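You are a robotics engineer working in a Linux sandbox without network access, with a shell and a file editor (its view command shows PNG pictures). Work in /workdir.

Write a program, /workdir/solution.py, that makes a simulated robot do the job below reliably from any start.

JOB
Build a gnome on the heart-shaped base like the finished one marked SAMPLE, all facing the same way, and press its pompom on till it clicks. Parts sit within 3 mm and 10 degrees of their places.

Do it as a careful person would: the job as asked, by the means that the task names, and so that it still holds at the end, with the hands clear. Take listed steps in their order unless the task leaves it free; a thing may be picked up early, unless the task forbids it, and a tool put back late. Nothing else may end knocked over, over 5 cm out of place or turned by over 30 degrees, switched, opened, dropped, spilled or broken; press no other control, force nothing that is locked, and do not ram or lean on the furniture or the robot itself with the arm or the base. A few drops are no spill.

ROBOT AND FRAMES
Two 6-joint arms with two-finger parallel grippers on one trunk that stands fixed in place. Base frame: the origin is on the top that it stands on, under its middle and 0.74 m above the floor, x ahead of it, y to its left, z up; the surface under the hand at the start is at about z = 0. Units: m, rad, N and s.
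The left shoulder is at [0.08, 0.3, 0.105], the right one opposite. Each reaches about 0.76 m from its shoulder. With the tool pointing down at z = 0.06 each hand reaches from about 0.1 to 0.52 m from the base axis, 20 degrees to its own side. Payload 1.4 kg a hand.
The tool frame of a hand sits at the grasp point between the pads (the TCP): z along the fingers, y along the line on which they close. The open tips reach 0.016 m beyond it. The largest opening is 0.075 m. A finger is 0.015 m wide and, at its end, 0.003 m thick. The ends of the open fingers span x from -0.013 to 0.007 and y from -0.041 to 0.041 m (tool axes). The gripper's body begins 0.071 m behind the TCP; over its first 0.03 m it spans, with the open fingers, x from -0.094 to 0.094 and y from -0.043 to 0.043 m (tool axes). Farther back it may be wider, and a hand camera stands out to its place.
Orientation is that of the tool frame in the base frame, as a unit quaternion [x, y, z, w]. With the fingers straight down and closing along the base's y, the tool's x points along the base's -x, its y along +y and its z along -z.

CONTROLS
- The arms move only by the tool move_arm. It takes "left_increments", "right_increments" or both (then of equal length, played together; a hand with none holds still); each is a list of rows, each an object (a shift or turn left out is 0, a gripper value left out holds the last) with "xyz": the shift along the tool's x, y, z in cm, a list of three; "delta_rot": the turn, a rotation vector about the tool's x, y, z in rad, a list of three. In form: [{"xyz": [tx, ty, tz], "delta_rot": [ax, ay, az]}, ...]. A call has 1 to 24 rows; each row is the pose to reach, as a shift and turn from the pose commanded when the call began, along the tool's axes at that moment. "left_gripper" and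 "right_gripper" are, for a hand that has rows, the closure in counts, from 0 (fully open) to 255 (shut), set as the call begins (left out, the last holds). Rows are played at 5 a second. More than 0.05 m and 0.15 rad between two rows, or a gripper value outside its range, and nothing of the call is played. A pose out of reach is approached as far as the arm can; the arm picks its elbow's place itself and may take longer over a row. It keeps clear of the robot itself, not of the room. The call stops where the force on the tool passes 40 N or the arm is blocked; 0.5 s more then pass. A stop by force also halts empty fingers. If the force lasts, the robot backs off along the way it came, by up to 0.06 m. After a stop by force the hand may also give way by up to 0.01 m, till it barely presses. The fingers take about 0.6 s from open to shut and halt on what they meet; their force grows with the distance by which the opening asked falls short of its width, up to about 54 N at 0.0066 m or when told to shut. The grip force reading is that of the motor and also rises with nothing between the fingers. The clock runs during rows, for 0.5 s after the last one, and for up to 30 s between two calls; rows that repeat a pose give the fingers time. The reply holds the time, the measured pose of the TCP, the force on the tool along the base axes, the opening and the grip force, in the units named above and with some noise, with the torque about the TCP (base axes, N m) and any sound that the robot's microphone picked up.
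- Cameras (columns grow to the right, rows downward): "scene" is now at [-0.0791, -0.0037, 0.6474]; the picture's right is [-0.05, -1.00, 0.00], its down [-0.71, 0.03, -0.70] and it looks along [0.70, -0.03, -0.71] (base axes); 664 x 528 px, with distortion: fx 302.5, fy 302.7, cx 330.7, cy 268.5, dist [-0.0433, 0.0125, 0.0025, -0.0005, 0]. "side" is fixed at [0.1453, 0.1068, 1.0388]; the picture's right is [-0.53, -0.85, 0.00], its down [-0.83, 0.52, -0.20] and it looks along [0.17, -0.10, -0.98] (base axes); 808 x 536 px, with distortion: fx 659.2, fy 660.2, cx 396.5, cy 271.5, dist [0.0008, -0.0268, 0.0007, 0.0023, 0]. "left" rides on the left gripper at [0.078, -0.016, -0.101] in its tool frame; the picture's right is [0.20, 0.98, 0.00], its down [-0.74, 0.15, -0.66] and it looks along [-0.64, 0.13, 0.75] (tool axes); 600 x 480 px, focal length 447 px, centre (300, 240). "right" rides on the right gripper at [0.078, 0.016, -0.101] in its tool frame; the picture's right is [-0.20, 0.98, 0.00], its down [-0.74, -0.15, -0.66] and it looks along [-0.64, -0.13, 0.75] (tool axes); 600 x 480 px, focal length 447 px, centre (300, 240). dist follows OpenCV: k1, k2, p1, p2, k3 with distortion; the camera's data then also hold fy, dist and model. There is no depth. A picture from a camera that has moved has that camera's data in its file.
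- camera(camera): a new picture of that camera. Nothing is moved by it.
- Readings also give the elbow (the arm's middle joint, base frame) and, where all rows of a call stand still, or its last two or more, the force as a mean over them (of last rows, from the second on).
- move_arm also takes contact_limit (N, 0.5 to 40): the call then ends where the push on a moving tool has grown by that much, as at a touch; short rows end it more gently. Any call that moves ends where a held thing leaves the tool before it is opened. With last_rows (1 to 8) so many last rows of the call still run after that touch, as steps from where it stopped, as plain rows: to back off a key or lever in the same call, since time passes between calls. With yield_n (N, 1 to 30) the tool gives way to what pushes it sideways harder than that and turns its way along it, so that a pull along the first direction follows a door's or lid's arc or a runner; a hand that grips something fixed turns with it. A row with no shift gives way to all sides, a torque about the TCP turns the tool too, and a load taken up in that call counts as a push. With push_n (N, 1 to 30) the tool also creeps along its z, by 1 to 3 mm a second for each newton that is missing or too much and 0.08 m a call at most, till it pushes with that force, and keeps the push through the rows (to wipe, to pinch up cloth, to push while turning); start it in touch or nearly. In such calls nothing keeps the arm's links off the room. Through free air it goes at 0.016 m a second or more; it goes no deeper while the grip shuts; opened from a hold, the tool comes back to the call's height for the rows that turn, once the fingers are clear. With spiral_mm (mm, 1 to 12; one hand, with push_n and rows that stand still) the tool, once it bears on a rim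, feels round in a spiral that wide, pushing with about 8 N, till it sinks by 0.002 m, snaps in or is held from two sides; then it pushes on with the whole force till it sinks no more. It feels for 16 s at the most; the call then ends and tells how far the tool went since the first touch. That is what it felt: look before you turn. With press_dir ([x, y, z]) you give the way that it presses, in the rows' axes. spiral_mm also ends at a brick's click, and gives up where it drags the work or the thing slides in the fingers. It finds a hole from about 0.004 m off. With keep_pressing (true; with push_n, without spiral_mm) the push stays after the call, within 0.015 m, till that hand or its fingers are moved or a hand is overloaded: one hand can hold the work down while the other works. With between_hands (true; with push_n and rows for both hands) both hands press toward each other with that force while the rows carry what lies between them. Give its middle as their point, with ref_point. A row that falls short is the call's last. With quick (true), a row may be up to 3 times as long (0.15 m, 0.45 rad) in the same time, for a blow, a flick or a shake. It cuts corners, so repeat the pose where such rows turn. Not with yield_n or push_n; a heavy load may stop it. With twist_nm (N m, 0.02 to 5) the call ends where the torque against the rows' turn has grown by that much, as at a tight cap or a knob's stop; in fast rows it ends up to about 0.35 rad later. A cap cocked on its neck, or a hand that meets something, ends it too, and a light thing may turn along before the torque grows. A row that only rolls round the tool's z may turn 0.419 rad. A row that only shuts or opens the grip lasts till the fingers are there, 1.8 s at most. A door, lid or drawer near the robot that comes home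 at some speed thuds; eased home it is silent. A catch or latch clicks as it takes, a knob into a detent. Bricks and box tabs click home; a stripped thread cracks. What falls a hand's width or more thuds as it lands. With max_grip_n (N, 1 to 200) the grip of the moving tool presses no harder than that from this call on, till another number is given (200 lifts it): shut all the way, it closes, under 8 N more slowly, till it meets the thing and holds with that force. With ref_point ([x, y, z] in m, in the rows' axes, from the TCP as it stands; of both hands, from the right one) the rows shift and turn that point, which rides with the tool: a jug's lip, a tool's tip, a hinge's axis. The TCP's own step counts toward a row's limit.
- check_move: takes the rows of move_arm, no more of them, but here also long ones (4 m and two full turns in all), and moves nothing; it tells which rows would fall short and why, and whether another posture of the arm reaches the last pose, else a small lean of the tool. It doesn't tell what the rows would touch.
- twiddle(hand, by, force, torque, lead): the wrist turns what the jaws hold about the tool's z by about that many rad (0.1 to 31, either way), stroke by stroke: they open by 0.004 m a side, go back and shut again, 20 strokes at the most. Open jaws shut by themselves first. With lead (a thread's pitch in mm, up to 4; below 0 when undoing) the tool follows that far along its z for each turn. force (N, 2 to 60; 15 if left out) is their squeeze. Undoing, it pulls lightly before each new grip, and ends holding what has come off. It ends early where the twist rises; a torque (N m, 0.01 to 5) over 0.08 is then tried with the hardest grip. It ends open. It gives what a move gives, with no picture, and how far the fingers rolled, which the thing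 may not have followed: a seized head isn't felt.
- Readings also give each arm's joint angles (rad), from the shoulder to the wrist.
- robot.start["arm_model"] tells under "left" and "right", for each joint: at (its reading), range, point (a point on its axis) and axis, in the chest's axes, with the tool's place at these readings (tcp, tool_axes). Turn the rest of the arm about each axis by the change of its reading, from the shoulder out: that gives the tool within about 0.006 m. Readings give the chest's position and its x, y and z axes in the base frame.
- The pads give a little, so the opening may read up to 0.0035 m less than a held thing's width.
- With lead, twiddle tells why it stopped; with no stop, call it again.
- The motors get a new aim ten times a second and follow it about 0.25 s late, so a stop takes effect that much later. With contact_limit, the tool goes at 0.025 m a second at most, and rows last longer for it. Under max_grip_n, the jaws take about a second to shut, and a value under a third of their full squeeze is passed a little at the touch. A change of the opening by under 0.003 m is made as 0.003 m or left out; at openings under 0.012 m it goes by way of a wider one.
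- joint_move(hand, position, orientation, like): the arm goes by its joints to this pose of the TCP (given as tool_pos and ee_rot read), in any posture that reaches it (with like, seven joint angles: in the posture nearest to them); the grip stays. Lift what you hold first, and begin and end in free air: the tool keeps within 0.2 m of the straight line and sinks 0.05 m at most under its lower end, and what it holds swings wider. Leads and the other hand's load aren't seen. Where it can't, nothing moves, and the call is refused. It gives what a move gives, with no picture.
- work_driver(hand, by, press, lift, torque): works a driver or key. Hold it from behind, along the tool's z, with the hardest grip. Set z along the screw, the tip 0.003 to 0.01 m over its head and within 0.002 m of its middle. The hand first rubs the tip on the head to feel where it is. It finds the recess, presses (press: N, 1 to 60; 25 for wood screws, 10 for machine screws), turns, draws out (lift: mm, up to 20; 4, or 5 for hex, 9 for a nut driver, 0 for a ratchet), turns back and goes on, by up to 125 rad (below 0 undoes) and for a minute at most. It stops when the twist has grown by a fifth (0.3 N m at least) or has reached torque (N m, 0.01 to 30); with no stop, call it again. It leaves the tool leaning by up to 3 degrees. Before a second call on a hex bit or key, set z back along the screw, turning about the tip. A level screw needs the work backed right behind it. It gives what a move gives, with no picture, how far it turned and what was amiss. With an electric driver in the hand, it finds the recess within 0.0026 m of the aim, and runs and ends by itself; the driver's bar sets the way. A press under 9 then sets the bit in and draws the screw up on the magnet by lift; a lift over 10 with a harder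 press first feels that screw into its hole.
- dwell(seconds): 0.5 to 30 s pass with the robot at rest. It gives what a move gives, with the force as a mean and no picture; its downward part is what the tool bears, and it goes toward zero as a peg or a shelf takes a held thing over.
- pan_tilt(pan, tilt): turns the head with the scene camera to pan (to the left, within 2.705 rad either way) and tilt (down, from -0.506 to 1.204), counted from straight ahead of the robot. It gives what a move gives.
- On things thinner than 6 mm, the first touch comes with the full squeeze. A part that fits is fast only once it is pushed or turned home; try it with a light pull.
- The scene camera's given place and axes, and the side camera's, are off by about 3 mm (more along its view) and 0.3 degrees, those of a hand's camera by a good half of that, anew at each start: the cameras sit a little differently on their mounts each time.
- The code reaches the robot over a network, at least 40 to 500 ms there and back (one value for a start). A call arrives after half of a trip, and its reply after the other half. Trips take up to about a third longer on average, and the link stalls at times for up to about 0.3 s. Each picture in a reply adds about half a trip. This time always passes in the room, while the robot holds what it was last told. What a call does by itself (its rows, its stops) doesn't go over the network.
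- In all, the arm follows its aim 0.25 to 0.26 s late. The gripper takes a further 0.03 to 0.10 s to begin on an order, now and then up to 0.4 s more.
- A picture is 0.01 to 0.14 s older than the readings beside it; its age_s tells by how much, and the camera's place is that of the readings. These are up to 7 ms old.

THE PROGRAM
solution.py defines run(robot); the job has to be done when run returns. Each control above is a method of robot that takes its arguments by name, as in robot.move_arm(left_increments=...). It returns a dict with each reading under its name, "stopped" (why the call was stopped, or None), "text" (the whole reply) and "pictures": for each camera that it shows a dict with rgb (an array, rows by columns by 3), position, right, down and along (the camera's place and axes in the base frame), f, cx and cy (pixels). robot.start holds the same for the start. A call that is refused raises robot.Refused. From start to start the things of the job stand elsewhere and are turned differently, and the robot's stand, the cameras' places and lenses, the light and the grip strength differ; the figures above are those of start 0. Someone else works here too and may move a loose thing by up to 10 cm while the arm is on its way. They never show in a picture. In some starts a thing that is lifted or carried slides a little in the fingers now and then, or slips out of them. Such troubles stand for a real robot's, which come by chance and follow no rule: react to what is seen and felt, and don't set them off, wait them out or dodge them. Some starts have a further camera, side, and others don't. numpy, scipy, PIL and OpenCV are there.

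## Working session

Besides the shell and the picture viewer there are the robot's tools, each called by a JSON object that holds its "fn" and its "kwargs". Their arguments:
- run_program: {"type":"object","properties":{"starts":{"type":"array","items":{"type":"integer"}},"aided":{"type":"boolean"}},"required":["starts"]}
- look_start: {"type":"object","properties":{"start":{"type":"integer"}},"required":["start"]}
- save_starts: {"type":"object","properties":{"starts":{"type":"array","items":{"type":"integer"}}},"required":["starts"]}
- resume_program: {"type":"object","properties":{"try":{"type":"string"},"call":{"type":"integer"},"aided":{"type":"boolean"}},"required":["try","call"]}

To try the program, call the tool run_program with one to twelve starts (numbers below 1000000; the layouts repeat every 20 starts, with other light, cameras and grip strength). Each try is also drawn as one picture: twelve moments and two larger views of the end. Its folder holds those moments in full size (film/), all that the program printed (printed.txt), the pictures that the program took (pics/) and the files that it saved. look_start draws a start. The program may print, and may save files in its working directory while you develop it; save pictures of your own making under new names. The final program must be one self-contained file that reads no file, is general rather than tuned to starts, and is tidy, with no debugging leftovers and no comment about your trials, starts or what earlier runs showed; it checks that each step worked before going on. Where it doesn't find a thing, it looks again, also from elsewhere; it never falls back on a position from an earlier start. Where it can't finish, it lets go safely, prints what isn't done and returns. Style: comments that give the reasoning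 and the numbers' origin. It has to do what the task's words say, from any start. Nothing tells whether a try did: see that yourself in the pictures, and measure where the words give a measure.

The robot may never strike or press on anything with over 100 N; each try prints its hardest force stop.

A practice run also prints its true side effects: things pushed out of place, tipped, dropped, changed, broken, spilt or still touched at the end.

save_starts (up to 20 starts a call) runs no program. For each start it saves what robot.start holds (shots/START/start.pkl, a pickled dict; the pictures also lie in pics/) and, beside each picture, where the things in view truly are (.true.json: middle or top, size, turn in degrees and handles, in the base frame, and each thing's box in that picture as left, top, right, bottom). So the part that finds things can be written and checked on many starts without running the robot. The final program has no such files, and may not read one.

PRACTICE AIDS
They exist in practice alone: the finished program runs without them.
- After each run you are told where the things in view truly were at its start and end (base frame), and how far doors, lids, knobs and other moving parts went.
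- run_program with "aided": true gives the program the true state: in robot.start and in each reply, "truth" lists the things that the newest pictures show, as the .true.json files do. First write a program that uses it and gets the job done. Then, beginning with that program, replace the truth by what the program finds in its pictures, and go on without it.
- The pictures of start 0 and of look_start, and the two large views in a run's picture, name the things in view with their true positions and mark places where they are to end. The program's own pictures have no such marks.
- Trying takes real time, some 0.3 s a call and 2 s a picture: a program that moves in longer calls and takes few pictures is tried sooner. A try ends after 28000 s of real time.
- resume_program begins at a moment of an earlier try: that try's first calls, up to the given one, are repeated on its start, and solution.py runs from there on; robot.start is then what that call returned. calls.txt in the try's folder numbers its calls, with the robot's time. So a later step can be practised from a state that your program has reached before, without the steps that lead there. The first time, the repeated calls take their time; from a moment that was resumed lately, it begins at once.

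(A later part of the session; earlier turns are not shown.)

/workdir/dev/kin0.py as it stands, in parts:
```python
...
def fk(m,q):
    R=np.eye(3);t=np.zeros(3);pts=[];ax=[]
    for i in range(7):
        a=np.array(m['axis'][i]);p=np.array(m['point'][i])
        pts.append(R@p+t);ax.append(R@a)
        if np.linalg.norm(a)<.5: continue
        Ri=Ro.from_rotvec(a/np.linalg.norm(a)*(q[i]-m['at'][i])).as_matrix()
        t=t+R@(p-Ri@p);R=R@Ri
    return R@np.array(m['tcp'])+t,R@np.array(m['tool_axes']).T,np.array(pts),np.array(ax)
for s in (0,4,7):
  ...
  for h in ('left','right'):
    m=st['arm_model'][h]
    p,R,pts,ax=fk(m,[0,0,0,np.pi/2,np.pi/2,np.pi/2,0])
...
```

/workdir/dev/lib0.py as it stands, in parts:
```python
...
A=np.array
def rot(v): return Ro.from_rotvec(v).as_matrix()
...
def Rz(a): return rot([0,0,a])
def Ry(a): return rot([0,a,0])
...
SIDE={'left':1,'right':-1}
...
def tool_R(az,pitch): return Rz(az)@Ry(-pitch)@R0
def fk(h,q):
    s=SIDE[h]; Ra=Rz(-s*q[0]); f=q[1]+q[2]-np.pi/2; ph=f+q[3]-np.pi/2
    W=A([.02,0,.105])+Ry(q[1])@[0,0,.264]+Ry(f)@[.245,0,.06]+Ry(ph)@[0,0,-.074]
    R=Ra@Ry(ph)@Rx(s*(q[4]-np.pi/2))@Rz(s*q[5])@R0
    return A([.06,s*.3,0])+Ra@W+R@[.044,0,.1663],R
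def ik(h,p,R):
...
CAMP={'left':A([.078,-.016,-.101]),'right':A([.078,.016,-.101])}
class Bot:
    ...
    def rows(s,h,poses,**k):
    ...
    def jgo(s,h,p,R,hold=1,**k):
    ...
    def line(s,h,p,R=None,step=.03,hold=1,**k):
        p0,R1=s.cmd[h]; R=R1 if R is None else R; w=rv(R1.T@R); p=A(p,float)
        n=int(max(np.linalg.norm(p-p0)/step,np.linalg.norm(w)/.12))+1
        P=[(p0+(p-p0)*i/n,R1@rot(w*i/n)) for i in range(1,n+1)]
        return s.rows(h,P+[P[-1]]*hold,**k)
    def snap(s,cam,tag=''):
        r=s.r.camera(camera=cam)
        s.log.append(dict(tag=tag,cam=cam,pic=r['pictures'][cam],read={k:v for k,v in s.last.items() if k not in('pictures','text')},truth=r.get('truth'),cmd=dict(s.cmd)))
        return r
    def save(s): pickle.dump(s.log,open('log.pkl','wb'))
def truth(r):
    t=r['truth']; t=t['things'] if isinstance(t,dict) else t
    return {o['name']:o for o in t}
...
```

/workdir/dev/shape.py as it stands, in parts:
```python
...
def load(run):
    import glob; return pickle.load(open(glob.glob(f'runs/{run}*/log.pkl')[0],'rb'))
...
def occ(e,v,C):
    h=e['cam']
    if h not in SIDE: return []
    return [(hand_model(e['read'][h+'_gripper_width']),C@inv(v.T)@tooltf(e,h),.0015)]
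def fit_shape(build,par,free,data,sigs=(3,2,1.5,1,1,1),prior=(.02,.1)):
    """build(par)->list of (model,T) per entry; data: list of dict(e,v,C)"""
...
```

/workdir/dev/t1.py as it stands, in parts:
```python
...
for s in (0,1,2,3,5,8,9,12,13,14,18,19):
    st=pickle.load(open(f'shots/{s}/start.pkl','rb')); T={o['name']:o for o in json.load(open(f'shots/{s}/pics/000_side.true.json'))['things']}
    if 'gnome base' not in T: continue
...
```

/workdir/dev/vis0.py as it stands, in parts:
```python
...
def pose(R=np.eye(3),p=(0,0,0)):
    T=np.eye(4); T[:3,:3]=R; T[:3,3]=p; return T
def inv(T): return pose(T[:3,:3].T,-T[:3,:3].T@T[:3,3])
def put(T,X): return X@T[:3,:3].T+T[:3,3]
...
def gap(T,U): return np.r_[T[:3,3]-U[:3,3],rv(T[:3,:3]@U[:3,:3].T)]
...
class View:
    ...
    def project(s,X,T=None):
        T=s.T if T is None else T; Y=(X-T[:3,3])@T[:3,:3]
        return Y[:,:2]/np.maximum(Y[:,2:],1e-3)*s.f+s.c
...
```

```bash
cd /workdir; cat > dev/t6.py <<'E'
exec(open('dev/shape.py').read())
from scipy.optimize import least_squares
cams=pickle.load(open('dev/cams.pkl','rb'))
def levers(h,q):
    f=q[1]+q[2]-np.pi/2; p,R=fk(h,q); s=SIDE[h]; Ra=Rz(-s*q[0]); ph=f+q[3]-np.pi/2
    E=Ry(q[1])@[0,0,.264]; P5=E+Ry(f)@[.245,0,.06]; W=P5+Ry(ph)@[0,0,-.074]; G=W+Ra.T@R@[0,0,.06]
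    ax=Ry(ph)@[s,0,0]
    return A([0,(P5[0]+E[0]+G[0])/3,(P5[0]+G[0])/2-E[0],G[0]-P5[0],ax@np.cross(G-W,[0,0,-1]),0])
for run in('003_start3','003_start8'):
  for h in SIDE:
    cs=[c for c in cams if c['run']==run and c['cam']==h]
    Q=A([np.delete(c['read'][h+'_joint angles'],2) for c in cs]); dQ=np.sign(np.diff(Q,axis=0,prepend=Q[:1]))
    TT=[pose(Ro.from_quat(c['read'][h+'_ee_rot']).as_matrix(),c['read'][h+'_tool_pos']) for c in cs]
    LV=[levers(h,q) for q in Q]
    for mode in range(4):
        def res(x,raw=False):
            out=[]
            for c,q,dq,Tt,lv in zip(cs,Q,dQ,TT,LV):
                p0,R0_=fk(h,q); p,R=fk(h,q+x[:6]+(mode>0)*x[6:12]*lv+(mode>1)*x[12:18]*dq+(mode>2)*x[28:34]*(q-Q.mean(0)))
                U=pose(R,p)@inv(pose(R0_,p0))@c['T']@pose(rot(x[21:24]),x[18:21])
                C=pose(Rz(x[27]),c['B'][:3,3]+x[24:27]+[0,0,.002])@pose(p=-c['B'][:3,3])@c['C']
                # compare at the base
                out.append(gap(U@inv(c['C'])@pose(p=c['B'][:3,3]+[0,0,.06]),C@inv(c['C'])@pose(p=c['B'][:3,3]+[0,0,.06])))
            out=A(out)
            if raw: return out
            r=(out/A([.0005]*3+[.002]*3)).ravel()
            return np.r_[r,x[:6]/.06,x[6:12]/.1,x[12:18]/.01,x[18:21]/.002,x[21:24]/.004,x[24:27]/.0005,x[27]/.006,x[28:]/.02]
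        x=least_squares(res,np.zeros(34),loss='soft_l1').x; o=res(x,True); sd=1.48*np.median(np.abs(o),0)
        print(run,h,mode,'res mm',np.round(sd[:3]*1000,2),'deg',np.round(np.degrees(sd[3:]),2),'off',np.round(np.degrees(x[:6]),1),*(['flex',np.round(x[7:11],3)] if mode>0 else []),*(['back',np.round(np.degrees(x[12:18]),2)] if mode>1 else []),*(['gain',np.round(x[28:],3)] if mode>2 else []))
    print('   mount',np.round(x[18:21]*1000,1),np.round(np.degrees(x[21:24]),2),'told',np.round(((inv(TT[0])@cs[0]['T'])[:3,3]-CAMP[h])@(inv(TT[0])@cs[0]['T'])[:3,:3]*1000,1))
E
python3 dev/t6.py
```

```text
003_start3 left 0 res mm [0.95 0.93 0.65] deg [0.07 0.08 0.14] off [-0.1  0.4 -0.3  1.2  0.8  0.7]
003_start3 left 1 res mm [0.99 0.87 0.59] deg [0.08 0.08 0.14] off [-0.1  0.5 -2.4  1.3  0.8  0.7] flex [ 0.006  0.123  0.001 -0.026]
003_start3 left 2 res mm [0.24 0.21 0.64] deg [0.06 0.04 0.1 ] off [-0.1  0.8 -1.9  1.2  0.8  0.4] flex [0.001 0.089 0.011 0.011] back [-0.18 -0.03  0.   -0.   -0.06 -0.05]
003_start3 left 3 res mm [0.25 0.24 0.62] deg [0.05 0.04 0.06] off [-0.1  0.4 -2.   0.9  0.8  0.4] flex [ 0.032  0.107  0.017 -0.   ] back [-0.18 -0.03 -0.   -0.   -0.06 -0.05] gain [-0.004 -0.005  0.005  0.011  0.002 -0.002]
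   mount [ 0.3  0.5 -0.7] [-0.14  0.33  0.2 ] told [1.1 0.2 0. ]
003_start3 right 0 res mm [0.65 0.79 0.71] deg [0.05 0.1  0.17] off [ 0.8  0.1  0.2 -0.9  0.7 -5. ]
003_start3 right 1 res mm [0.54 0.77 0.6 ] deg [0.05 0.1  0.17] off [ 0.8 -0.  -0.4 -0.8  0.7 -4.9] flex [ 0.013  0.031  0.036 -0.005]
003_start3 right 2 res mm [0.29 0.33 0.73] deg [0.07 0.07 0.11] off [ 0.8 -0.  -0.5 -1.   0.7 -5. ] flex [0.016 0.046 0.016 0.019] back [-0.14 -0.02  0.    0.01 -0.05 -0.04]
003_start3 right 3 res mm [0.21 0.26 0.74] deg [0.07 0.07 0.08] off [ 0.8 -0.  -0.4 -1.1  0.7 -5. ] flex [ 0.006  0.056  0.017 -0.004] back [-0.14 -0.02  0.01  0.01 -0.05 -0.02] gain [ 0.003 -0.    -0.005 -0.003  0.002 -0.   ]
   mount [-0.8  0.9 -1.4] [-0.09 -0.17 -0.12] told [0.9 0.3 0.7]
003_start8 left 0 res mm [0.76 0.47 1.34] deg [0.07 0.1  0.15] off [ 1.5 -0.1 -0.  -1.6 -0.2 -1.4]
003_start8 left 1 res mm [0.71 0.41 0.8 ] deg [0.1  0.07 0.16] off [ 1.3 -1.4  0.4 -1.8 -0.2 -1.5] flex [0.063 0.012 0.087 0.117]
003_start8 left 2 res mm [0.35 0.23 0.8 ] deg [0.07 0.07 0.09] off [ 1.5 -0.8  0.2 -1.8 -0.2 -1.6] flex [0.051 0.005 0.071 0.117] back [-0.13 -0.04  0.01 -0.   -0.06 -0.01]
003_start8 left 3 res mm [0.35 0.24 0.82] deg [0.07 0.08 0.07] off [ 1.2 -1.4  0.  -1.9 -0.1 -1.5] flex [0.047 0.057 0.158 0.012] back [-0.14 -0.03  0.01 -0.02 -0.06  0.  ] gain [ 0.011 -0.004 -0.018 -0.013 -0.007  0.003]
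   mount [-2.4 -1.3  0.6] [-0.09 -0.05  0.03] told [0.3 0.6 1.3]
003_start8 right 0 res mm [0.52 0.76 1.09] deg [0.1  0.07 0.18] off [ 0.8  0.3  0.4  0.4  1.6 -3.1]
003_start8 right 1 res mm [0.49 0.72 0.86] deg [0.08 0.08 0.18] off [ 0.9  0.3 -2.3  0.6  1.6 -3.1] flex [ 0.017  0.154  0.036 -0.064]
003_start8 right 2 res mm [0.27 0.41 0.93] deg [0.08 0.07 0.1 ] off [ 1.   0.5 -2.7  0.4  1.6 -2.9] flex [ 0.009  0.188  0.017 -0.027] back [-0.14 -0.04 -0.03  0.   -0.03 -0.03]
003_start8 right 3 res mm [0.28 0.36 0.86] deg [0.08 0.06 0.08] off [ 1.1  0.5 -4.4 -0.1  1.6 -2.9] flex [ 0.031  0.313  0.03  -0.004] back [-0.12 -0.04 -0.04 -0.   -0.03 -0.03] gain [-0.01  -0.008 -0.003  0.012  0.003 -0.004]
   mount [ 0.1  1.5 -0.7] [ 0.04 -0.26 -0.24] told [0.3 0.5 0.9]
```

```bash
cd /workdir
cat > dev/e3.py <<'E'
def run(robot):
    b=Bot(robot); T=truth(robot.start); out=[]
    try:
        for h in SIDE:
            p,R=b.cmd[h]
            b.line(h,p+[-.03,0,.06],tool_R(np.arctan2(p[1]-SIDE[h]*.3,p[0]-.06),.2))
            b.jgo(h,A([.24,SIDE[h]*.44,.21]),tool_R(SIDE[h]*.65,.45))
        r=robot.pan_tilt(pan=-.08,tilt=.9); b.last=r
        b.snap('scene')
        if abs(T['gnome base']['yaw']+99)>1 and abs(T['gnome base']['yaw']-10)>1: return
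        for h in SIDE:
            b.jgo(h,A([.32,SIDE[h]*.05,.19]),tool_R(-SIDE[h]*.3,.6))
            q0=ik(h,*b.cmd[h])
            for k in list(np.arange(0,.021,.004))+list(np.arange(.016,-.021,-.004))+list(np.arange(-.016,.001,.004))+[0,0,0,.03,0,0,-.03,0,0]:
                q=q0+k*A([1,1,-1,1,1,1]); r=b.rows(h,[fk(h,q)]*2)
                out.append((h,k,(b.q(h)-q0)*[1,1,-1,1,1,1],r[h+'_wrist_force']))
            b.jgo(h,A([.24,SIDE[h]*.44,.21]),tool_R(SIDE[h]*.65,.45))
        pickle.dump(out,open('steps.pkl','wb'))
    finally: b.save()
E
cat dev/lib0.py dev/e3.py > solution.py
```

```text
(no output)
```

{"fn": "run_program", "kwargs": {"starts": [3,8], "aided": true}}

```text
start 3: the program ran to its end; ended at 97 s after 70 calls; force stops 0; side effects: none; picture: runs/004_start3/film.png
truly, at the start (base frame, m): gnome base middle [0.315, -0.006, 0.064], turned -99.0 degrees; gnome shoe block middle [0.249, 0.313, 0.023], turned -92.0 degrees; gnome body middle [0.343, 0.22, 0.043], turned -92.0 degrees; gnome beard middle [0.347, 0.31, 0.052], turned -92.0 degrees; gnome nose middle [0.292, -0.146, 0.013], turned -110.0 degrees; gnome hat middle [0.342, -0.336, 0.075], turned -71.0 degrees; heart stake middle [0.328, -0.235, 0.054], turned -71.0 degrees; pink pompom middle [0.223, -0.297, 0.04], turned -71.0 degrees; beard board middle [0.295, 0.267, 0.041], turned -92.0 degrees; sample gnome middle [0.526, -0.265, 0.121], turned -74.0 degrees; hat board middle [0.273, -0.301, 0.014], turned -71.0 degrees
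truly, at the end (base frame, m): gnome base middle [0.315, -0.006, 0.064], turned -99.0 degrees; gnome shoe block middle [0.249, 0.313, 0.023], turned -92.0 degrees; gnome body middle [0.343, 0.22, 0.043], turned -92.0 degrees; gnome beard middle [0.347, 0.31, 0.052], turned -92.0 degrees; gnome nose middle [0.292, -0.146, 0.013], turned -110.0 degrees; gnome hat middle [0.342, -0.336, 0.075], turned -71.0 degrees; heart stake middle [0.328, -0.235, 0.054], turned -71.0 degrees; pink pompom middle [0.223, -0.297, 0.04], turned -71.0 degrees; hat board middle [0.273, -0.301, 0.014], turned -71.0 degrees; beard board middle [0.295, 0.267, 0.041], turned -92.0 degrees; sample gnome middle [0.526, -0.265, 0.121], turned -74.0 degrees

start 8: the program ran to its end; ended at 85 s after 70 calls; force stops 0; side effects: none; picture: runs/004_start8/film.png
truly, at the start (base frame, m): gnome base middle [0.259, -0.034, 0.064], turned 10.0 degrees; gnome shoe block middle [0.247, 0.355, 0.023], turned -90.0 degrees; gnome body middle [0.345, 0.265, 0.043], turned -90.0 degrees; gnome beard middle [0.345, 0.355, 0.052], turned -90.0 degrees; gnome nose middle [0.397, 0.088, 0.013], turned -115.0 degrees; gnome hat middle [0.343, -0.357, 0.075], turned -89.0 degrees; heart stake middle [0.361, -0.257, 0.054], turned -89.0 degrees; pink pompom middle [0.242, -0.283, 0.04], turned -89.0 degrees; beard board middle [0.295, 0.31, 0.041], turned -90.0 degrees; hat board middle [0.287, -0.303, 0.014], turned -89.0 degrees; sample gnome middle [0.553, -0.22, 0.121], turned -112.0 degrees
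truly, at the end (base frame, m): gnome base middle [0.259, -0.034, 0.064], turned 10.0 degrees; gnome shoe block middle [0.247, 0.355, 0.023], turned -90.0 degrees; gnome body middle [0.345, 0.265, 0.043], turned -90.0 degrees; gnome beard middle [0.345, 0.355, 0.052], turned -90.0 degrees; gnome nose middle [0.397, 0.088, 0.013], turned -115.0 degrees; gnome hat middle [0.343, -0.357, 0.075], turned -89.0 degrees; heart stake middle [0.361, -0.257, 0.054], turned -89.0 degrees; pink pompom middle [0.242, -0.283, 0.04], turned -89.0 degrees; hat board middle [0.287, -0.303, 0.014], turned -89.0 degrees; beard board middle [0.295, 0.31, 0.041], turned -90.0 degrees; sample gnome middle [0.553, -0.22, 0.121], turned -112.0 degrees
```

```bash
cd /workdir; python3 - <<'E'
import pickle,numpy as np
a=pickle.load(open('runs/004_start3/steps.pkl','rb'));b=pickle.load(open('runs/004_start8/steps.pkl','rb'))
n=len(a)//2
f=lambda o:' '.join('%4d'%round(x*1000) for x in o[2])
for i in range(n): print('%4d |'%round(a[i][1]*1000),f(a[i]),'|',f(a[i+n]),'|',f(b[i]),'|',a[i][3])
E
```

```text
   0 |   -1   -4   -5    8   -8   -4 |   -1  -15  -21    1   -9   -5 |    1   -4  -14    1   -4   -2 | [-1.5, 1.7, -1.6]
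   4 |   -1   -1    4    8   -6   -2 |   -1   -4   -9    1   -6   -4 |    1   -4  -12    1   -4   -2 | [-0.9, 2.1, -2.1]
   8 |    3    1    5    8   -4    1 |    4   -4   -9    1   -2    0 |    3   -4  -10    1   -4    0 | [-0.7, 3.1, -1.5]
  12 |    6    3    5    8   -2    5 |   10    8    7   10    3    7 |    6   -4  -10    1   -2    3 | [-1.3, 2.0, -1.5]
  16 |    8   10   12   14    1    8 |   10    8    7   12    1    7 |    8   10    7   12    3    7 | [-0.1, 1.9, -2.1]
  20 |   17   13   12   15   11   15 |   18   10    7   10   13   12 |   13   10    9   12    3   10 | [-1.6, 2.9, -2.4]
  16 |   17   13   12   14   11   15 |   17   10    7   10   13   10 |   13   10    9   12    3   10 | [-0.9, 1.7, -1.3]
  12 |   13   11   12   14   11   14 |   15   10    9   10   13   10 |   11   10    9   12    3   10 | [-0.1, 1.4, 0.0]
   8 |   11   11   12   14   11   14 |   13   10    9   10   11   10 |   10   10    9   10    3    8 | [-1.0, 0.3, 0.0]
   4 |   11   11    7    5   11   14 |   10   10    9    7   10   10 |    8   10    9   10    3    8 | [0.6, -1.8, 1.5]
   0 |    4   11    7    5    3    5 |    8   10    9    7   10   10 |    6   10    7    7    3    8 | [1.1, -4.4, 0.5]
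  -4 |    1   10    7    5    1    1 |    3   10    7    5    3    5 |    1   10    7    7    1    5 | [0.6, -3.6, 0.8]
  -8 |   -1   10    7    5    1    0 |   -1   10    7    5    1    1 |   -3    6    4    0   -1   -4 | [1.9, -3.1, 1.9]
 -12 |  -11   -4   -9   -7   -9  -11 |   -6   10    7    3   -1   -4 |   -4    4    2    0   -1   -5 | [1.1, -3.0, 1.3]
 -16 |  -11   -4   -9   -7   -9  -11 |   -8   -3   -7   -9   -4   -9 |   -9   -8   -9   -9   -9  -11 | [1.1, -2.9, 0.7]
 -20 |  -16   -4   -9   -7  -11  -14 |  -11   -4   -7   -9   -6  -11 |  -13  -11  -12   -9   -9  -14 | [0.3, -2.8, 0.7]
 -16 |  -16   -4   -9   -9  -11  -14 |  -11   -4  -10  -11   -6  -11 |  -13  -11  -12   -9   -9  -12 | [1.1, -1.8, 1.1]
 -12 |  -13   -4   -9   -9  -11  -14 |   -9   -4  -10  -11   -6  -11 |  -13  -11  -12   -9   -9  -12 | [0.9, -1.4, 1.6]
  -8 |  -13   -4   -9   -9  -11  -14 |   -6   -4  -10  -11   -4   -9 |  -11  -11  -12   -9   -9  -12 | [1.9, -1.8, 0.9]
  -4 |  -11   -4   -9   -2  -11  -14 |   -6   -4  -10  -11   -4   -9 |   -8  -11  -12   -7   -9  -11 | [-0.7, 1.9, -2.0]
   0 |   -9   -4   -9   -2  -11  -14 |   -3   -4  -10  -11   -4   -7 |   -8  -11  -12   -7   -9  -11 | [-0.7, 1.3, -1.8]
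   0 |   -9   -4   -9   -2  -11  -12 |   -3   -4  -10  -11   -4   -7 |   -8  -11  -10   -7   -9  -11 | [-0.5, 1.9, -1.9]
   0 |   -9   -4   -7   -2  -11  -12 |   -3   -4  -10  -11   -4   -7 |   -8  -11  -10   -7   -9  -11 | [0.0, 1.3, -1.4]
   0 |   -9   -4   -7   -2  -11  -12 |   -3   -4  -10  -11   -4   -7 |   -6  -11  -10   -7   -9  -11 | [-0.7, 0.9, -1.5]
  30 |   22   17   16   21   18   24 |   31   20   12   17   27   28 |   24   20   21   24   22   21 | [-1.5, 2.2, -2.1]
   0 |    8   13   11    7    8    3 |    6   15    7    5    4    3 |    6   10    7    5    6    1 | [1.3, -2.7, 1.2]
   0 |    8   13   11    7    8    3 |    6   15    7    5    4    3 |    6   10    7    5    6    1 | [1.0, -2.3, 2.0]
 -30 |  -25  -18  -17  -16  -22  -25 |  -22  -17  -19  -18  -16  -18 |  -27  -20  -24  -21  -23  -23 | [0.4, -2.6, 2.3]
   0 |   -6  -15  -16  -13   -8   -9 |   -6   -8  -14   -7   -6   -7 |   -4  -15  -16  -11   -8   -9 | [-1.1, 2.6, -1.6]
   0 |   -6  -15  -16  -13   -8   -9 |   -6   -8  -12   -7   -6   -9 |   -4  -15  -16  -11   -8   -9 | [-0.9, 3.1, -1.6]
```

```bash
cd /workdir; cat > dev/e4.py <<'E'
def run(robot):
    b=Bot(robot); out=[]; rng=np.random.default_rng(0)
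    def rec(tag,h,q,q0=None):
        r=b.last; out.append(dict(tag=tag,h=h,cmd=q,q=b.q(h),q0=q0,p=A(r[h+'_tool_pos']),quat=r[h+'_ee_rot'],F=np.r_[r[h+'_wrist_force'],r[h+'_ft_torque']],t=r['clock']))
    for h in SIDE:
        p,R=b.cmd[h]
        b.line(h,p+[-.03,0,.06],tool_R(np.arctan2(p[1]-SIDE[h]*.3,p[0]-.06),.2))
    for h in SIDE:
        P=A([.33,SIDE[h]*.0,.17]); R=tool_R(-SIDE[h]*.1,.6)
        b.jgo(h,P+[0,0,.03],R)
        for n,up,side in ((2,.02,.025),(4,.02,.025),(8,.02,.025),(4,.02,0),(3,.012,.02)):
            for k in range(7):
                p=P+rng.uniform(-.002,.002,3); q=ik(h,p,R); qu=ik(h,p+[0,0,up],R)+side*A([1,0,0,0,1,1])
                pre=qu+.02*np.sign(qu-q)
                b.rows(h,[fk(h,pre)]*2+[fk(h,pre+(q-pre)*i/n) for i in range(1,n+1)]+[fk(h,q)]); rec(('run',n,up,side),h,q)
        for amp in (.016,.02,.024,.028):
            for sg in (1,1,1,-1,-1,-1):
                q0=b.q(h); S=sg*A([1,1,-1,1,1,1]); w=A([.55,1,1,.8,.75,.7])
                b.rows(h,[fk(h,q0),fk(h,q0+amp*S*w),fk(h,q0),fk(h,q0)]); rec(('pulse',amp,sg),h,q0,q0)
        b.jgo(h,A([.24,SIDE[h]*.44,.21]),tool_R(SIDE[h]*.65,.45))
    pickle.dump(out,open('steps.pkl','wb'))
E
cat dev/lib0.py dev/e4.py > solution.py
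cat > dev/t7.py <<'E'
exec(open('dev/lib0.py').read())
import sys
for run in sys.argv[1:]:
  O=pickle.load(open(f'runs/{run}/steps.pkl','rb'))
  for h in SIDE:
    tags=[];[tags.append(o['tag']) for o in O if o['tag'] not in tags]
    for t in tags:
        os_=[o for o in O if o['tag']==t and o['h']==h]
        if t[0]=='run':
            e=A([o['q']-o['cmd'] for o in os_])*1000; d=A([o['p']-fk(h,o['cmd'])[0] for o in os_])*1000
            print(h,t,np.round(e.mean(0),1),np.round(e.std(0),1),'tcp',np.round(d.mean(0),1),np.round(d.std(0),2))
        elif h=='left': print(h,t,[np.round((o['q']-o['q0'])*1000*A([1,1,-1,1,1,1])).astype(int).tolist() for o in os_])
E
```

```text
(no output)
```

{"fn": "run_program", "kwargs": {"starts": [3,8]}}

```text
start 3: the program ran to its end; ended at 253 s after 124 calls; force stops 0; side effects: none; picture: runs/005_start3/film.png
truly, at the start (base frame, m): gnome base middle [0.315, -0.006, 0.064], turned -99.0 degrees; gnome shoe block middle [0.249, 0.313, 0.023], turned -92.0 degrees; gnome body middle [0.343, 0.22, 0.043], turned -92.0 degrees; gnome beard middle [0.347, 0.31, 0.052], turned -92.0 degrees; gnome nose middle [0.292, -0.146, 0.013], turned -110.0 degrees; gnome hat middle [0.342, -0.336, 0.075], turned -71.0 degrees; heart stake middle [0.328, -0.235, 0.054], turned -71.0 degrees; pink pompom middle [0.223, -0.297, 0.04], turned -71.0 degrees; beard board middle [0.295, 0.267, 0.041], turned -92.0 degrees; sample gnome middle [0.526, -0.265, 0.121], turned -74.0 degrees; hat board middle [0.273, -0.301, 0.014], turned -71.0 degrees
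truly, at the end (base frame, m): gnome base middle [0.315, -0.006, 0.064], turned -99.0 degrees; gnome shoe block middle [0.249, 0.313, 0.023], turned -92.0 degrees; gnome body middle [0.343, 0.22, 0.043], turned -92.0 degrees; gnome beard middle [0.347, 0.31, 0.052], turned -92.0 degrees; gnome nose middle [0.292, -0.146, 0.013], turned -110.0 degrees; gnome hat middle [0.342, -0.336, 0.075], turned -71.0 degrees; heart stake middle [0.328, -0.235, 0.054], turned -71.0 degrees; pink pompom middle [0.223, -0.297, 0.04], turned -71.0 degrees; hat board middle [0.273, -0.301, 0.014], turned -71.0 degrees; beard board middle [0.295, 0.267, 0.041], turned -92.0 degrees; sample gnome middle [0.526, -0.265, 0.121], turned -74.0 degrees

start 8: the program ran to its end; ended at 230 s after 124 calls; force stops 0; side effects: none; picture: runs/005_start8/film.png
truly, at the start (base frame, m): gnome base middle [0.259, -0.034, 0.064], turned 10.0 degrees; gnome shoe block middle [0.247, 0.355, 0.023], turned -90.0 degrees; gnome body middle [0.345, 0.265, 0.043], turned -90.0 degrees; gnome beard middle [0.345, 0.355, 0.052], turned -90.0 degrees; gnome nose middle [0.397, 0.088, 0.013], turned -115.0 degrees; gnome hat middle [0.343, -0.357, 0.075], turned -89.0 degrees; heart stake middle [0.361, -0.257, 0.054], turned -89.0 degrees; pink pompom middle [0.242, -0.283, 0.04], turned -89.0 degrees; beard board middle [0.295, 0.31, 0.041], turned -90.0 degrees; hat board middle [0.287, -0.303, 0.014], turned -89.0 degrees; sample gnome middle [0.553, -0.22, 0.121], turned -112.0 degrees
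truly, at the end (base frame, m): gnome base middle [0.259, -0.034, 0.064], turned 10.0 degrees; gnome shoe block middle [0.247, 0.355, 0.023], turned -90.0 degrees; gnome body middle [0.345, 0.265, 0.043], turned -90.0 degrees; gnome beard middle [0.345, 0.355, 0.052], turned -90.0 degrees; gnome nose middle [0.397, 0.088, 0.013], turned -115.0 degrees; gnome hat middle [0.343, -0.357, 0.075], turned -89.0 degrees; heart stake middle [0.361, -0.257, 0.054], turned -89.0 degrees; pink pompom middle [0.242, -0.283, 0.04], turned -89.0 degrees; hat board middle [0.287, -0.303, 0.014], turned -89.0 degrees; beard board middle [0.295, 0.31, 0.041], turned -90.0 degrees; sample gnome middle [0.553, -0.22, 0.121], turned -112.0 degrees
```

```bash
cd /workdir; python3 dev/t7.py 005_start3 005_start8
```

```text
left ('run', 2, 0.02, 0.025) [ 5.1 16.7 -8.5  8.4  8.1  7.8] [1.9 4.3 4.2 4.6 3.1 2.7] tcp [-0.3 -1.5 -3.6] [0.27 0.66 1.02]
left ('run', 4, 0.02, 0.025) [ 5.1 14.1 -4.   4.8  8.7  6.4] [2.  2.6 4.1 3.8 2.9 2.2] tcp [-0.2 -1.2 -3.8] [0.56 0.44 0.57]
left ('run', 8, 0.02, 0.025) [ 4.6 13.2 -7.1  7.   8.3  6.3] [1.2 3.3 2.8 3.1 3.1 2.1] tcp [-0.1 -1.3 -3.1] [0.25 0.45 0.81]
left ('run', 4, 0.02, 0) [  2.7  17.  -12.8  11.6   4.    3.4] [1.5 2.2 3.9 3.  1.2 1.5] tcp [ 0.2 -1.2 -3.1] [0.4  0.37 0.92]
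left ('run', 3, 0.012, 0.02) [ 3.9 12.1 -4.7  6.   6.8  5.6] [1.5 2.1 3.4 2.4 1.8 1.6] tcp [-0.2 -0.8 -3.2] [0.42 0.41 0.85]
left ('pulse', 0.016, 1) [[0, 2, 5, 10, 4, 4], [0, 2, 2, 6, 1, 2], [0, 0, 0, 3, 2, 3]]
left ('pulse', 0.016, -1) [[0, 0, -2, -2, -2, 0], [0, -2, -5, -5, -3, -5], [0, 0, -2, -3, -2, -2]]
left ('pulse', 0.02, 1) [[2, 4, 4, 8, 4, 7], [0, 1, 0, 4, 1, 2], [-2, 0, 0, 2, 0, 0]]
left ('pulse', 0.02, -1) [[-2, -5, -11, -7, -5, -7], [-2, -2, -10, -7, -3, -4], [0, -3, -9, -6, -4, -5]]
left ('pulse', 0.024, 1) [[0, 2, 0, 4, 2, 0], [0, 1, 0, 2, 3, 4], [0, 0, 0, 0, 4, 3]]
left ('pulse', 0.024, -1) [[-1, -1, -7, -2, -4, -3], [0, -2, -5, -5, -1, -2], [0, 0, -4, -6, -2, -2]]
left ('pulse', 0.028, 1) [[-2, 3, 2, 2, 3, 4], [0, 6, 4, 0, 4, 5], [2, 1, 1, 7, 3, 7]]
left ('pulse', 0.028, -1) [[-2, -7, -15, -10, -7, -4], [0, -7, -14, -6, -5, -3], [-2, -8, -18, -10, -9, -4]]
right ('run', 2, 0.02, 0.025) [ 4.8 19.7 -7.6  7.2  8.   7. ] [1.5 2.2 2.4 2.3 2.6 2.7] tcp [ 0.1  1.5 -5.2] [0.8  0.35 0.67]
right ('run', 4, 0.02, 0.025) [ 5.9 15.8 -6.   6.6  7.8  8.4] [1.1 3.2 2.9 1.9 2.2 1.9] tcp [-0.5  1.4 -4.4] [0.43 0.36 0.73]
right ('run', 8, 0.02, 0.025) [ 7.3 17.9 -9.3  7.5 11.7  8.9] [1.4 2.5 3.7 3.3 3.8 3. ] tcp [-0.1  2.  -3.7] [0.4  0.42 0.68]
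right ('run', 4, 0.02, 0) [  3.   21.4 -14.5  12.7   3.    5.1] [3.4 2.  3.6 3.4 2.3 4.5] tcp [ 0.   1.8 -4.3] [0.84 0.57 0.97]
right ('run', 3, 0.012, 0.02) [  6.2  19.4 -12.8  11.6   8.3   9. ] [1.  2.5 3.7 3.1 2.6 2.6] tcp [-0.2  2.  -3.7] [0.47 0.73 0.74]
left ('run', 2, 0.02, 0.025) [ 4.3 15.  -6.9  8.4  5.1  6.9] [1.7 3.7 7.2 5.8 1.1 3.8] tcp [-0.4 -1.2 -3.8] [0.48 0.67 0.89]
left ('run', 4, 0.02, 0.025) [ 4.7 15.7 -9.2  7.8  7.6  5.8] [1.9 3.1 5.7 4.6 2.4 3.2] tcp [-0.1 -1.5 -3.3] [0.54 0.61 0.53]
left ('run', 8, 0.02, 0.025) [ 4.9  9.7 -4.2  4.6  8.8  4.8] [1.7 1.5 1.8 1.6 3.5 2.1] tcp [-0.2 -1.  -2.4] [0.44 0.23 0.36]
left ('run', 4, 0.02, 0) [  2.3  13.2 -10.8  11.1   1.7   1.7] [1.2 1.5 4.9 4.7 2.  1.9] tcp [-0.2 -0.7 -2.4] [0.33 0.47 1.05]
left ('run', 3, 0.012, 0.02) [ 5.6 12.7 -7.5  7.4  7.9  7.6] [2.1 2.3 2.7 3.6 2.4 3.3] tcp [-0.4 -1.3 -2.7] [0.75 0.35 1.03]
left ('pulse', 0.016, 1) [[0, 1, 0, 1, 0, 0], [2, 4, 5, 4, 2, 0], [0, 2, 2, 5, 2, 2]]
left ('pulse', 0.016, -1) [[0, 0, -2, -3, -2, 0], [0, 0, -4, -2, -2, 0], [0, -2, -5, -5, 0, 0]]
left ('pulse', 0.02, 1) [[2, 0, 0, 3, 2, 3], [2, 0, 0, 5, 2, 0], [1, 2, 4, 6, 2, 0]]
left ('pulse', 0.02, -1) [[-1, -2, -6, -2, -6, -6], [0, 0, -1, 2, -1, -2], [0, 0, -2, 0, 0, 0]]
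left ('pulse', 0.024, 1) [[3, 5, 10, 10, 1, 5], [2, 7, 9, 9, 2, 5], [0, 4, 11, 9, 0, 2]]
left ('pulse', 0.024, -1) [[-2, -2, -6, -7, -5, -5], [-2, 0, -1, 1, -4, -4], [-1, -2, -9, -5, -1, -1]]
left ('pulse', 0.028, 1) [[1, 9, 10, 7, 3, 6], [2, 8, 12, 11, 2, 7], [0, 2, 2, 5, 0, 6]]
left ('pulse', 0.028, -1) [[0, -7, -8, -2, -5, -4], [2, -5, -9, -3, -6, -7], [-2, -9, -9, -2, -8, -7]]
right ('run', 2, 0.02, 0.025) [ 4.4 13.6 -1.6  5.   8.3  4.2] [2.  3.5 3.8 2.7 2.2 3.6] tcp [-0.3  0.7 -4.4] [0.55 0.55 1.21]
right ('run', 4, 0.02, 0.025) [ 5.2 12.1 -1.4  4.   7.5  5.3] [2.1 2.5 2.6 2.7 2.1 2.8] tcp [-0.7  0.7 -4. ] [0.43 0.6  0.45]
right ('run', 8, 0.02, 0.025) [ 7.6 13.2 -3.4  4.8 11.1  6.7] [2.1 3.8 5.4 5.7 2.1 3.2] tcp [-0.7  1.5 -3.8] [0.52 0.37 0.49]
right ('run', 4, 0.02, 0) [ 1.8 13.6 -6.5  8.5  0.1  0.1] [2.  3.5 5.6 4.3 2.7 2.4] tcp [-0.4  0.7 -3.5] [0.43 0.42 0.65]
right ('run', 3, 0.012, 0.02) [ 4.7 11.4 -5.4  5.1  7.1  4. ] [1.4 4.4 5.8 3.7 1.2 2.5] tcp [-0.2  1.1 -2.8] [0.58 0.53 1.52]
```

```bash
cd /workdir
cat > dev/t8.py <<'E'
exec(open('dev/shape.py').read())
for h in SIDE:
  ims=[]
  for s in range(20):
    st=pickle.load(open(f'shots/{s}/start.pkl','rb')); v=View(st['pictures'][h]); m=st['arm_model'][h]
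    Tt=pose(A(m['tool_axes']).T,A(m['tcp'])+[0,0,.105]); M=inv(Tt)@v.T
    g=v.rgb.max(2); tips=[]
    for x0,x1 in((150,200),(400,450)):
        mk=g[120:240,x0:x1]<75; rows=np.nonzero(mk.sum(1)>2)[0]
        tips.append((round(x0+np.nonzero(mk[rows[0]+2])[0].mean(),1),int(rows[0]+120)) if len(rows) and mk[min(rows[0]+2,119)].any() else None)
    w=st[h+'_gripper_width']/2
    if s<10: print(h,s,np.round((M[:3,3]-CAMP[h])*1000,1),[(float(t[0]),t[1]) if t else None for t in tips],np.round(v.project(put(Tt,A([[0,-w,.016],[0,w,.016]]))).ravel(),1))
E
python3 dev/t8.py
```

```text
left 0 [-0.9 -0.2  0.2] [(173.0, 146), (424.0, 120)] [179.1 162.4 414.4 203.4]
left 1 [-0.9 -0.8  0.3] [(171.5, 153), (423.0, 196)] [180.4 163.1 415.1 203.6]
left 2 [0.3 0.7 0.3] [(170.0, 147), (448.5, 120)] [174.7 166.5 409.1 206.8]
left 3 [-0.2  0.9  0.4] [(170.0, 148), (421.3, 193)] [175.4 165.  410.8 205.5]
left 4 [0.4 0.2 0.3] [(172.0, 145), (426.0, 190)] [176.4 166.7 410.7 206.9]
left 5 [-1.1  0.2  0.5] [(167.0, 145), (414.5, 120)] [176.8 162.9 412.4 203.3]
left 6 [-1.3 -0.1  0.3] [(172.5, 151), (423.4, 132)] [178.2 162.8 413.8 203.4]
left 7 [-0.3  0.7  0.3] [(166.5, 148), (420.0, 193)] [175.4 164.7 410.1 205.3]
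left 8 [-1.1  0.3  0.5] [(178.0, 151), (433.0, 196)] [176.5 163.4 412.1 204.2]
left 9 [-0.8  0.8  0.4] [(172.5, 143), (429.5, 122)] [174.3 163.6 410.  204.3]
right 0 [-0.6 -0.5 -0.1] [(178.0, 200), (423.0, 157)] [188.3 202.8 423.4 162.2]
right 1 [-0.2 -0.5  0. ] [(175.5, 196), (401.5, 148)] [188.3 204.5 422.5 163.8]
right 2 [-0.3  0.8  0. ] [(174.5, 187), (430.5, 142)] [183.9 205.8 417.9 165.4]
right 3 [-0.5  0.9  0.2] [(178.5, 193), None] [184.6 205.  419.4 164.4]
right 4 [0.  0.7 0.2] [(171.5, 191), (423.0, 147)] [184.7 206.5 418.8 166. ]
right 5 [-1.   0.1 -0.2] [(178.6, 198), (439.5, 166)] [186.2 202.9 420.5 161.9]
right 6 [-1.  -0.6  0.1] [(179.5, 193), (429.0, 149)] [188.  203.6 423.4 162.7]
right 7 [-0.3  0.7 -0. ] [(178.5, 194), (421.5, 151)] [185.  205.2 418.7 165. ]
right 8 [-1.2 -0.2  0. ] [(174.5, 192), (427.0, 147)] [186.5 203.  421.5 162.4]
right 9 [-1.   0.3 -0.2] [(176.5, 196), (429.0, 151)] [184.7 203.6 419.3 163. ]
```

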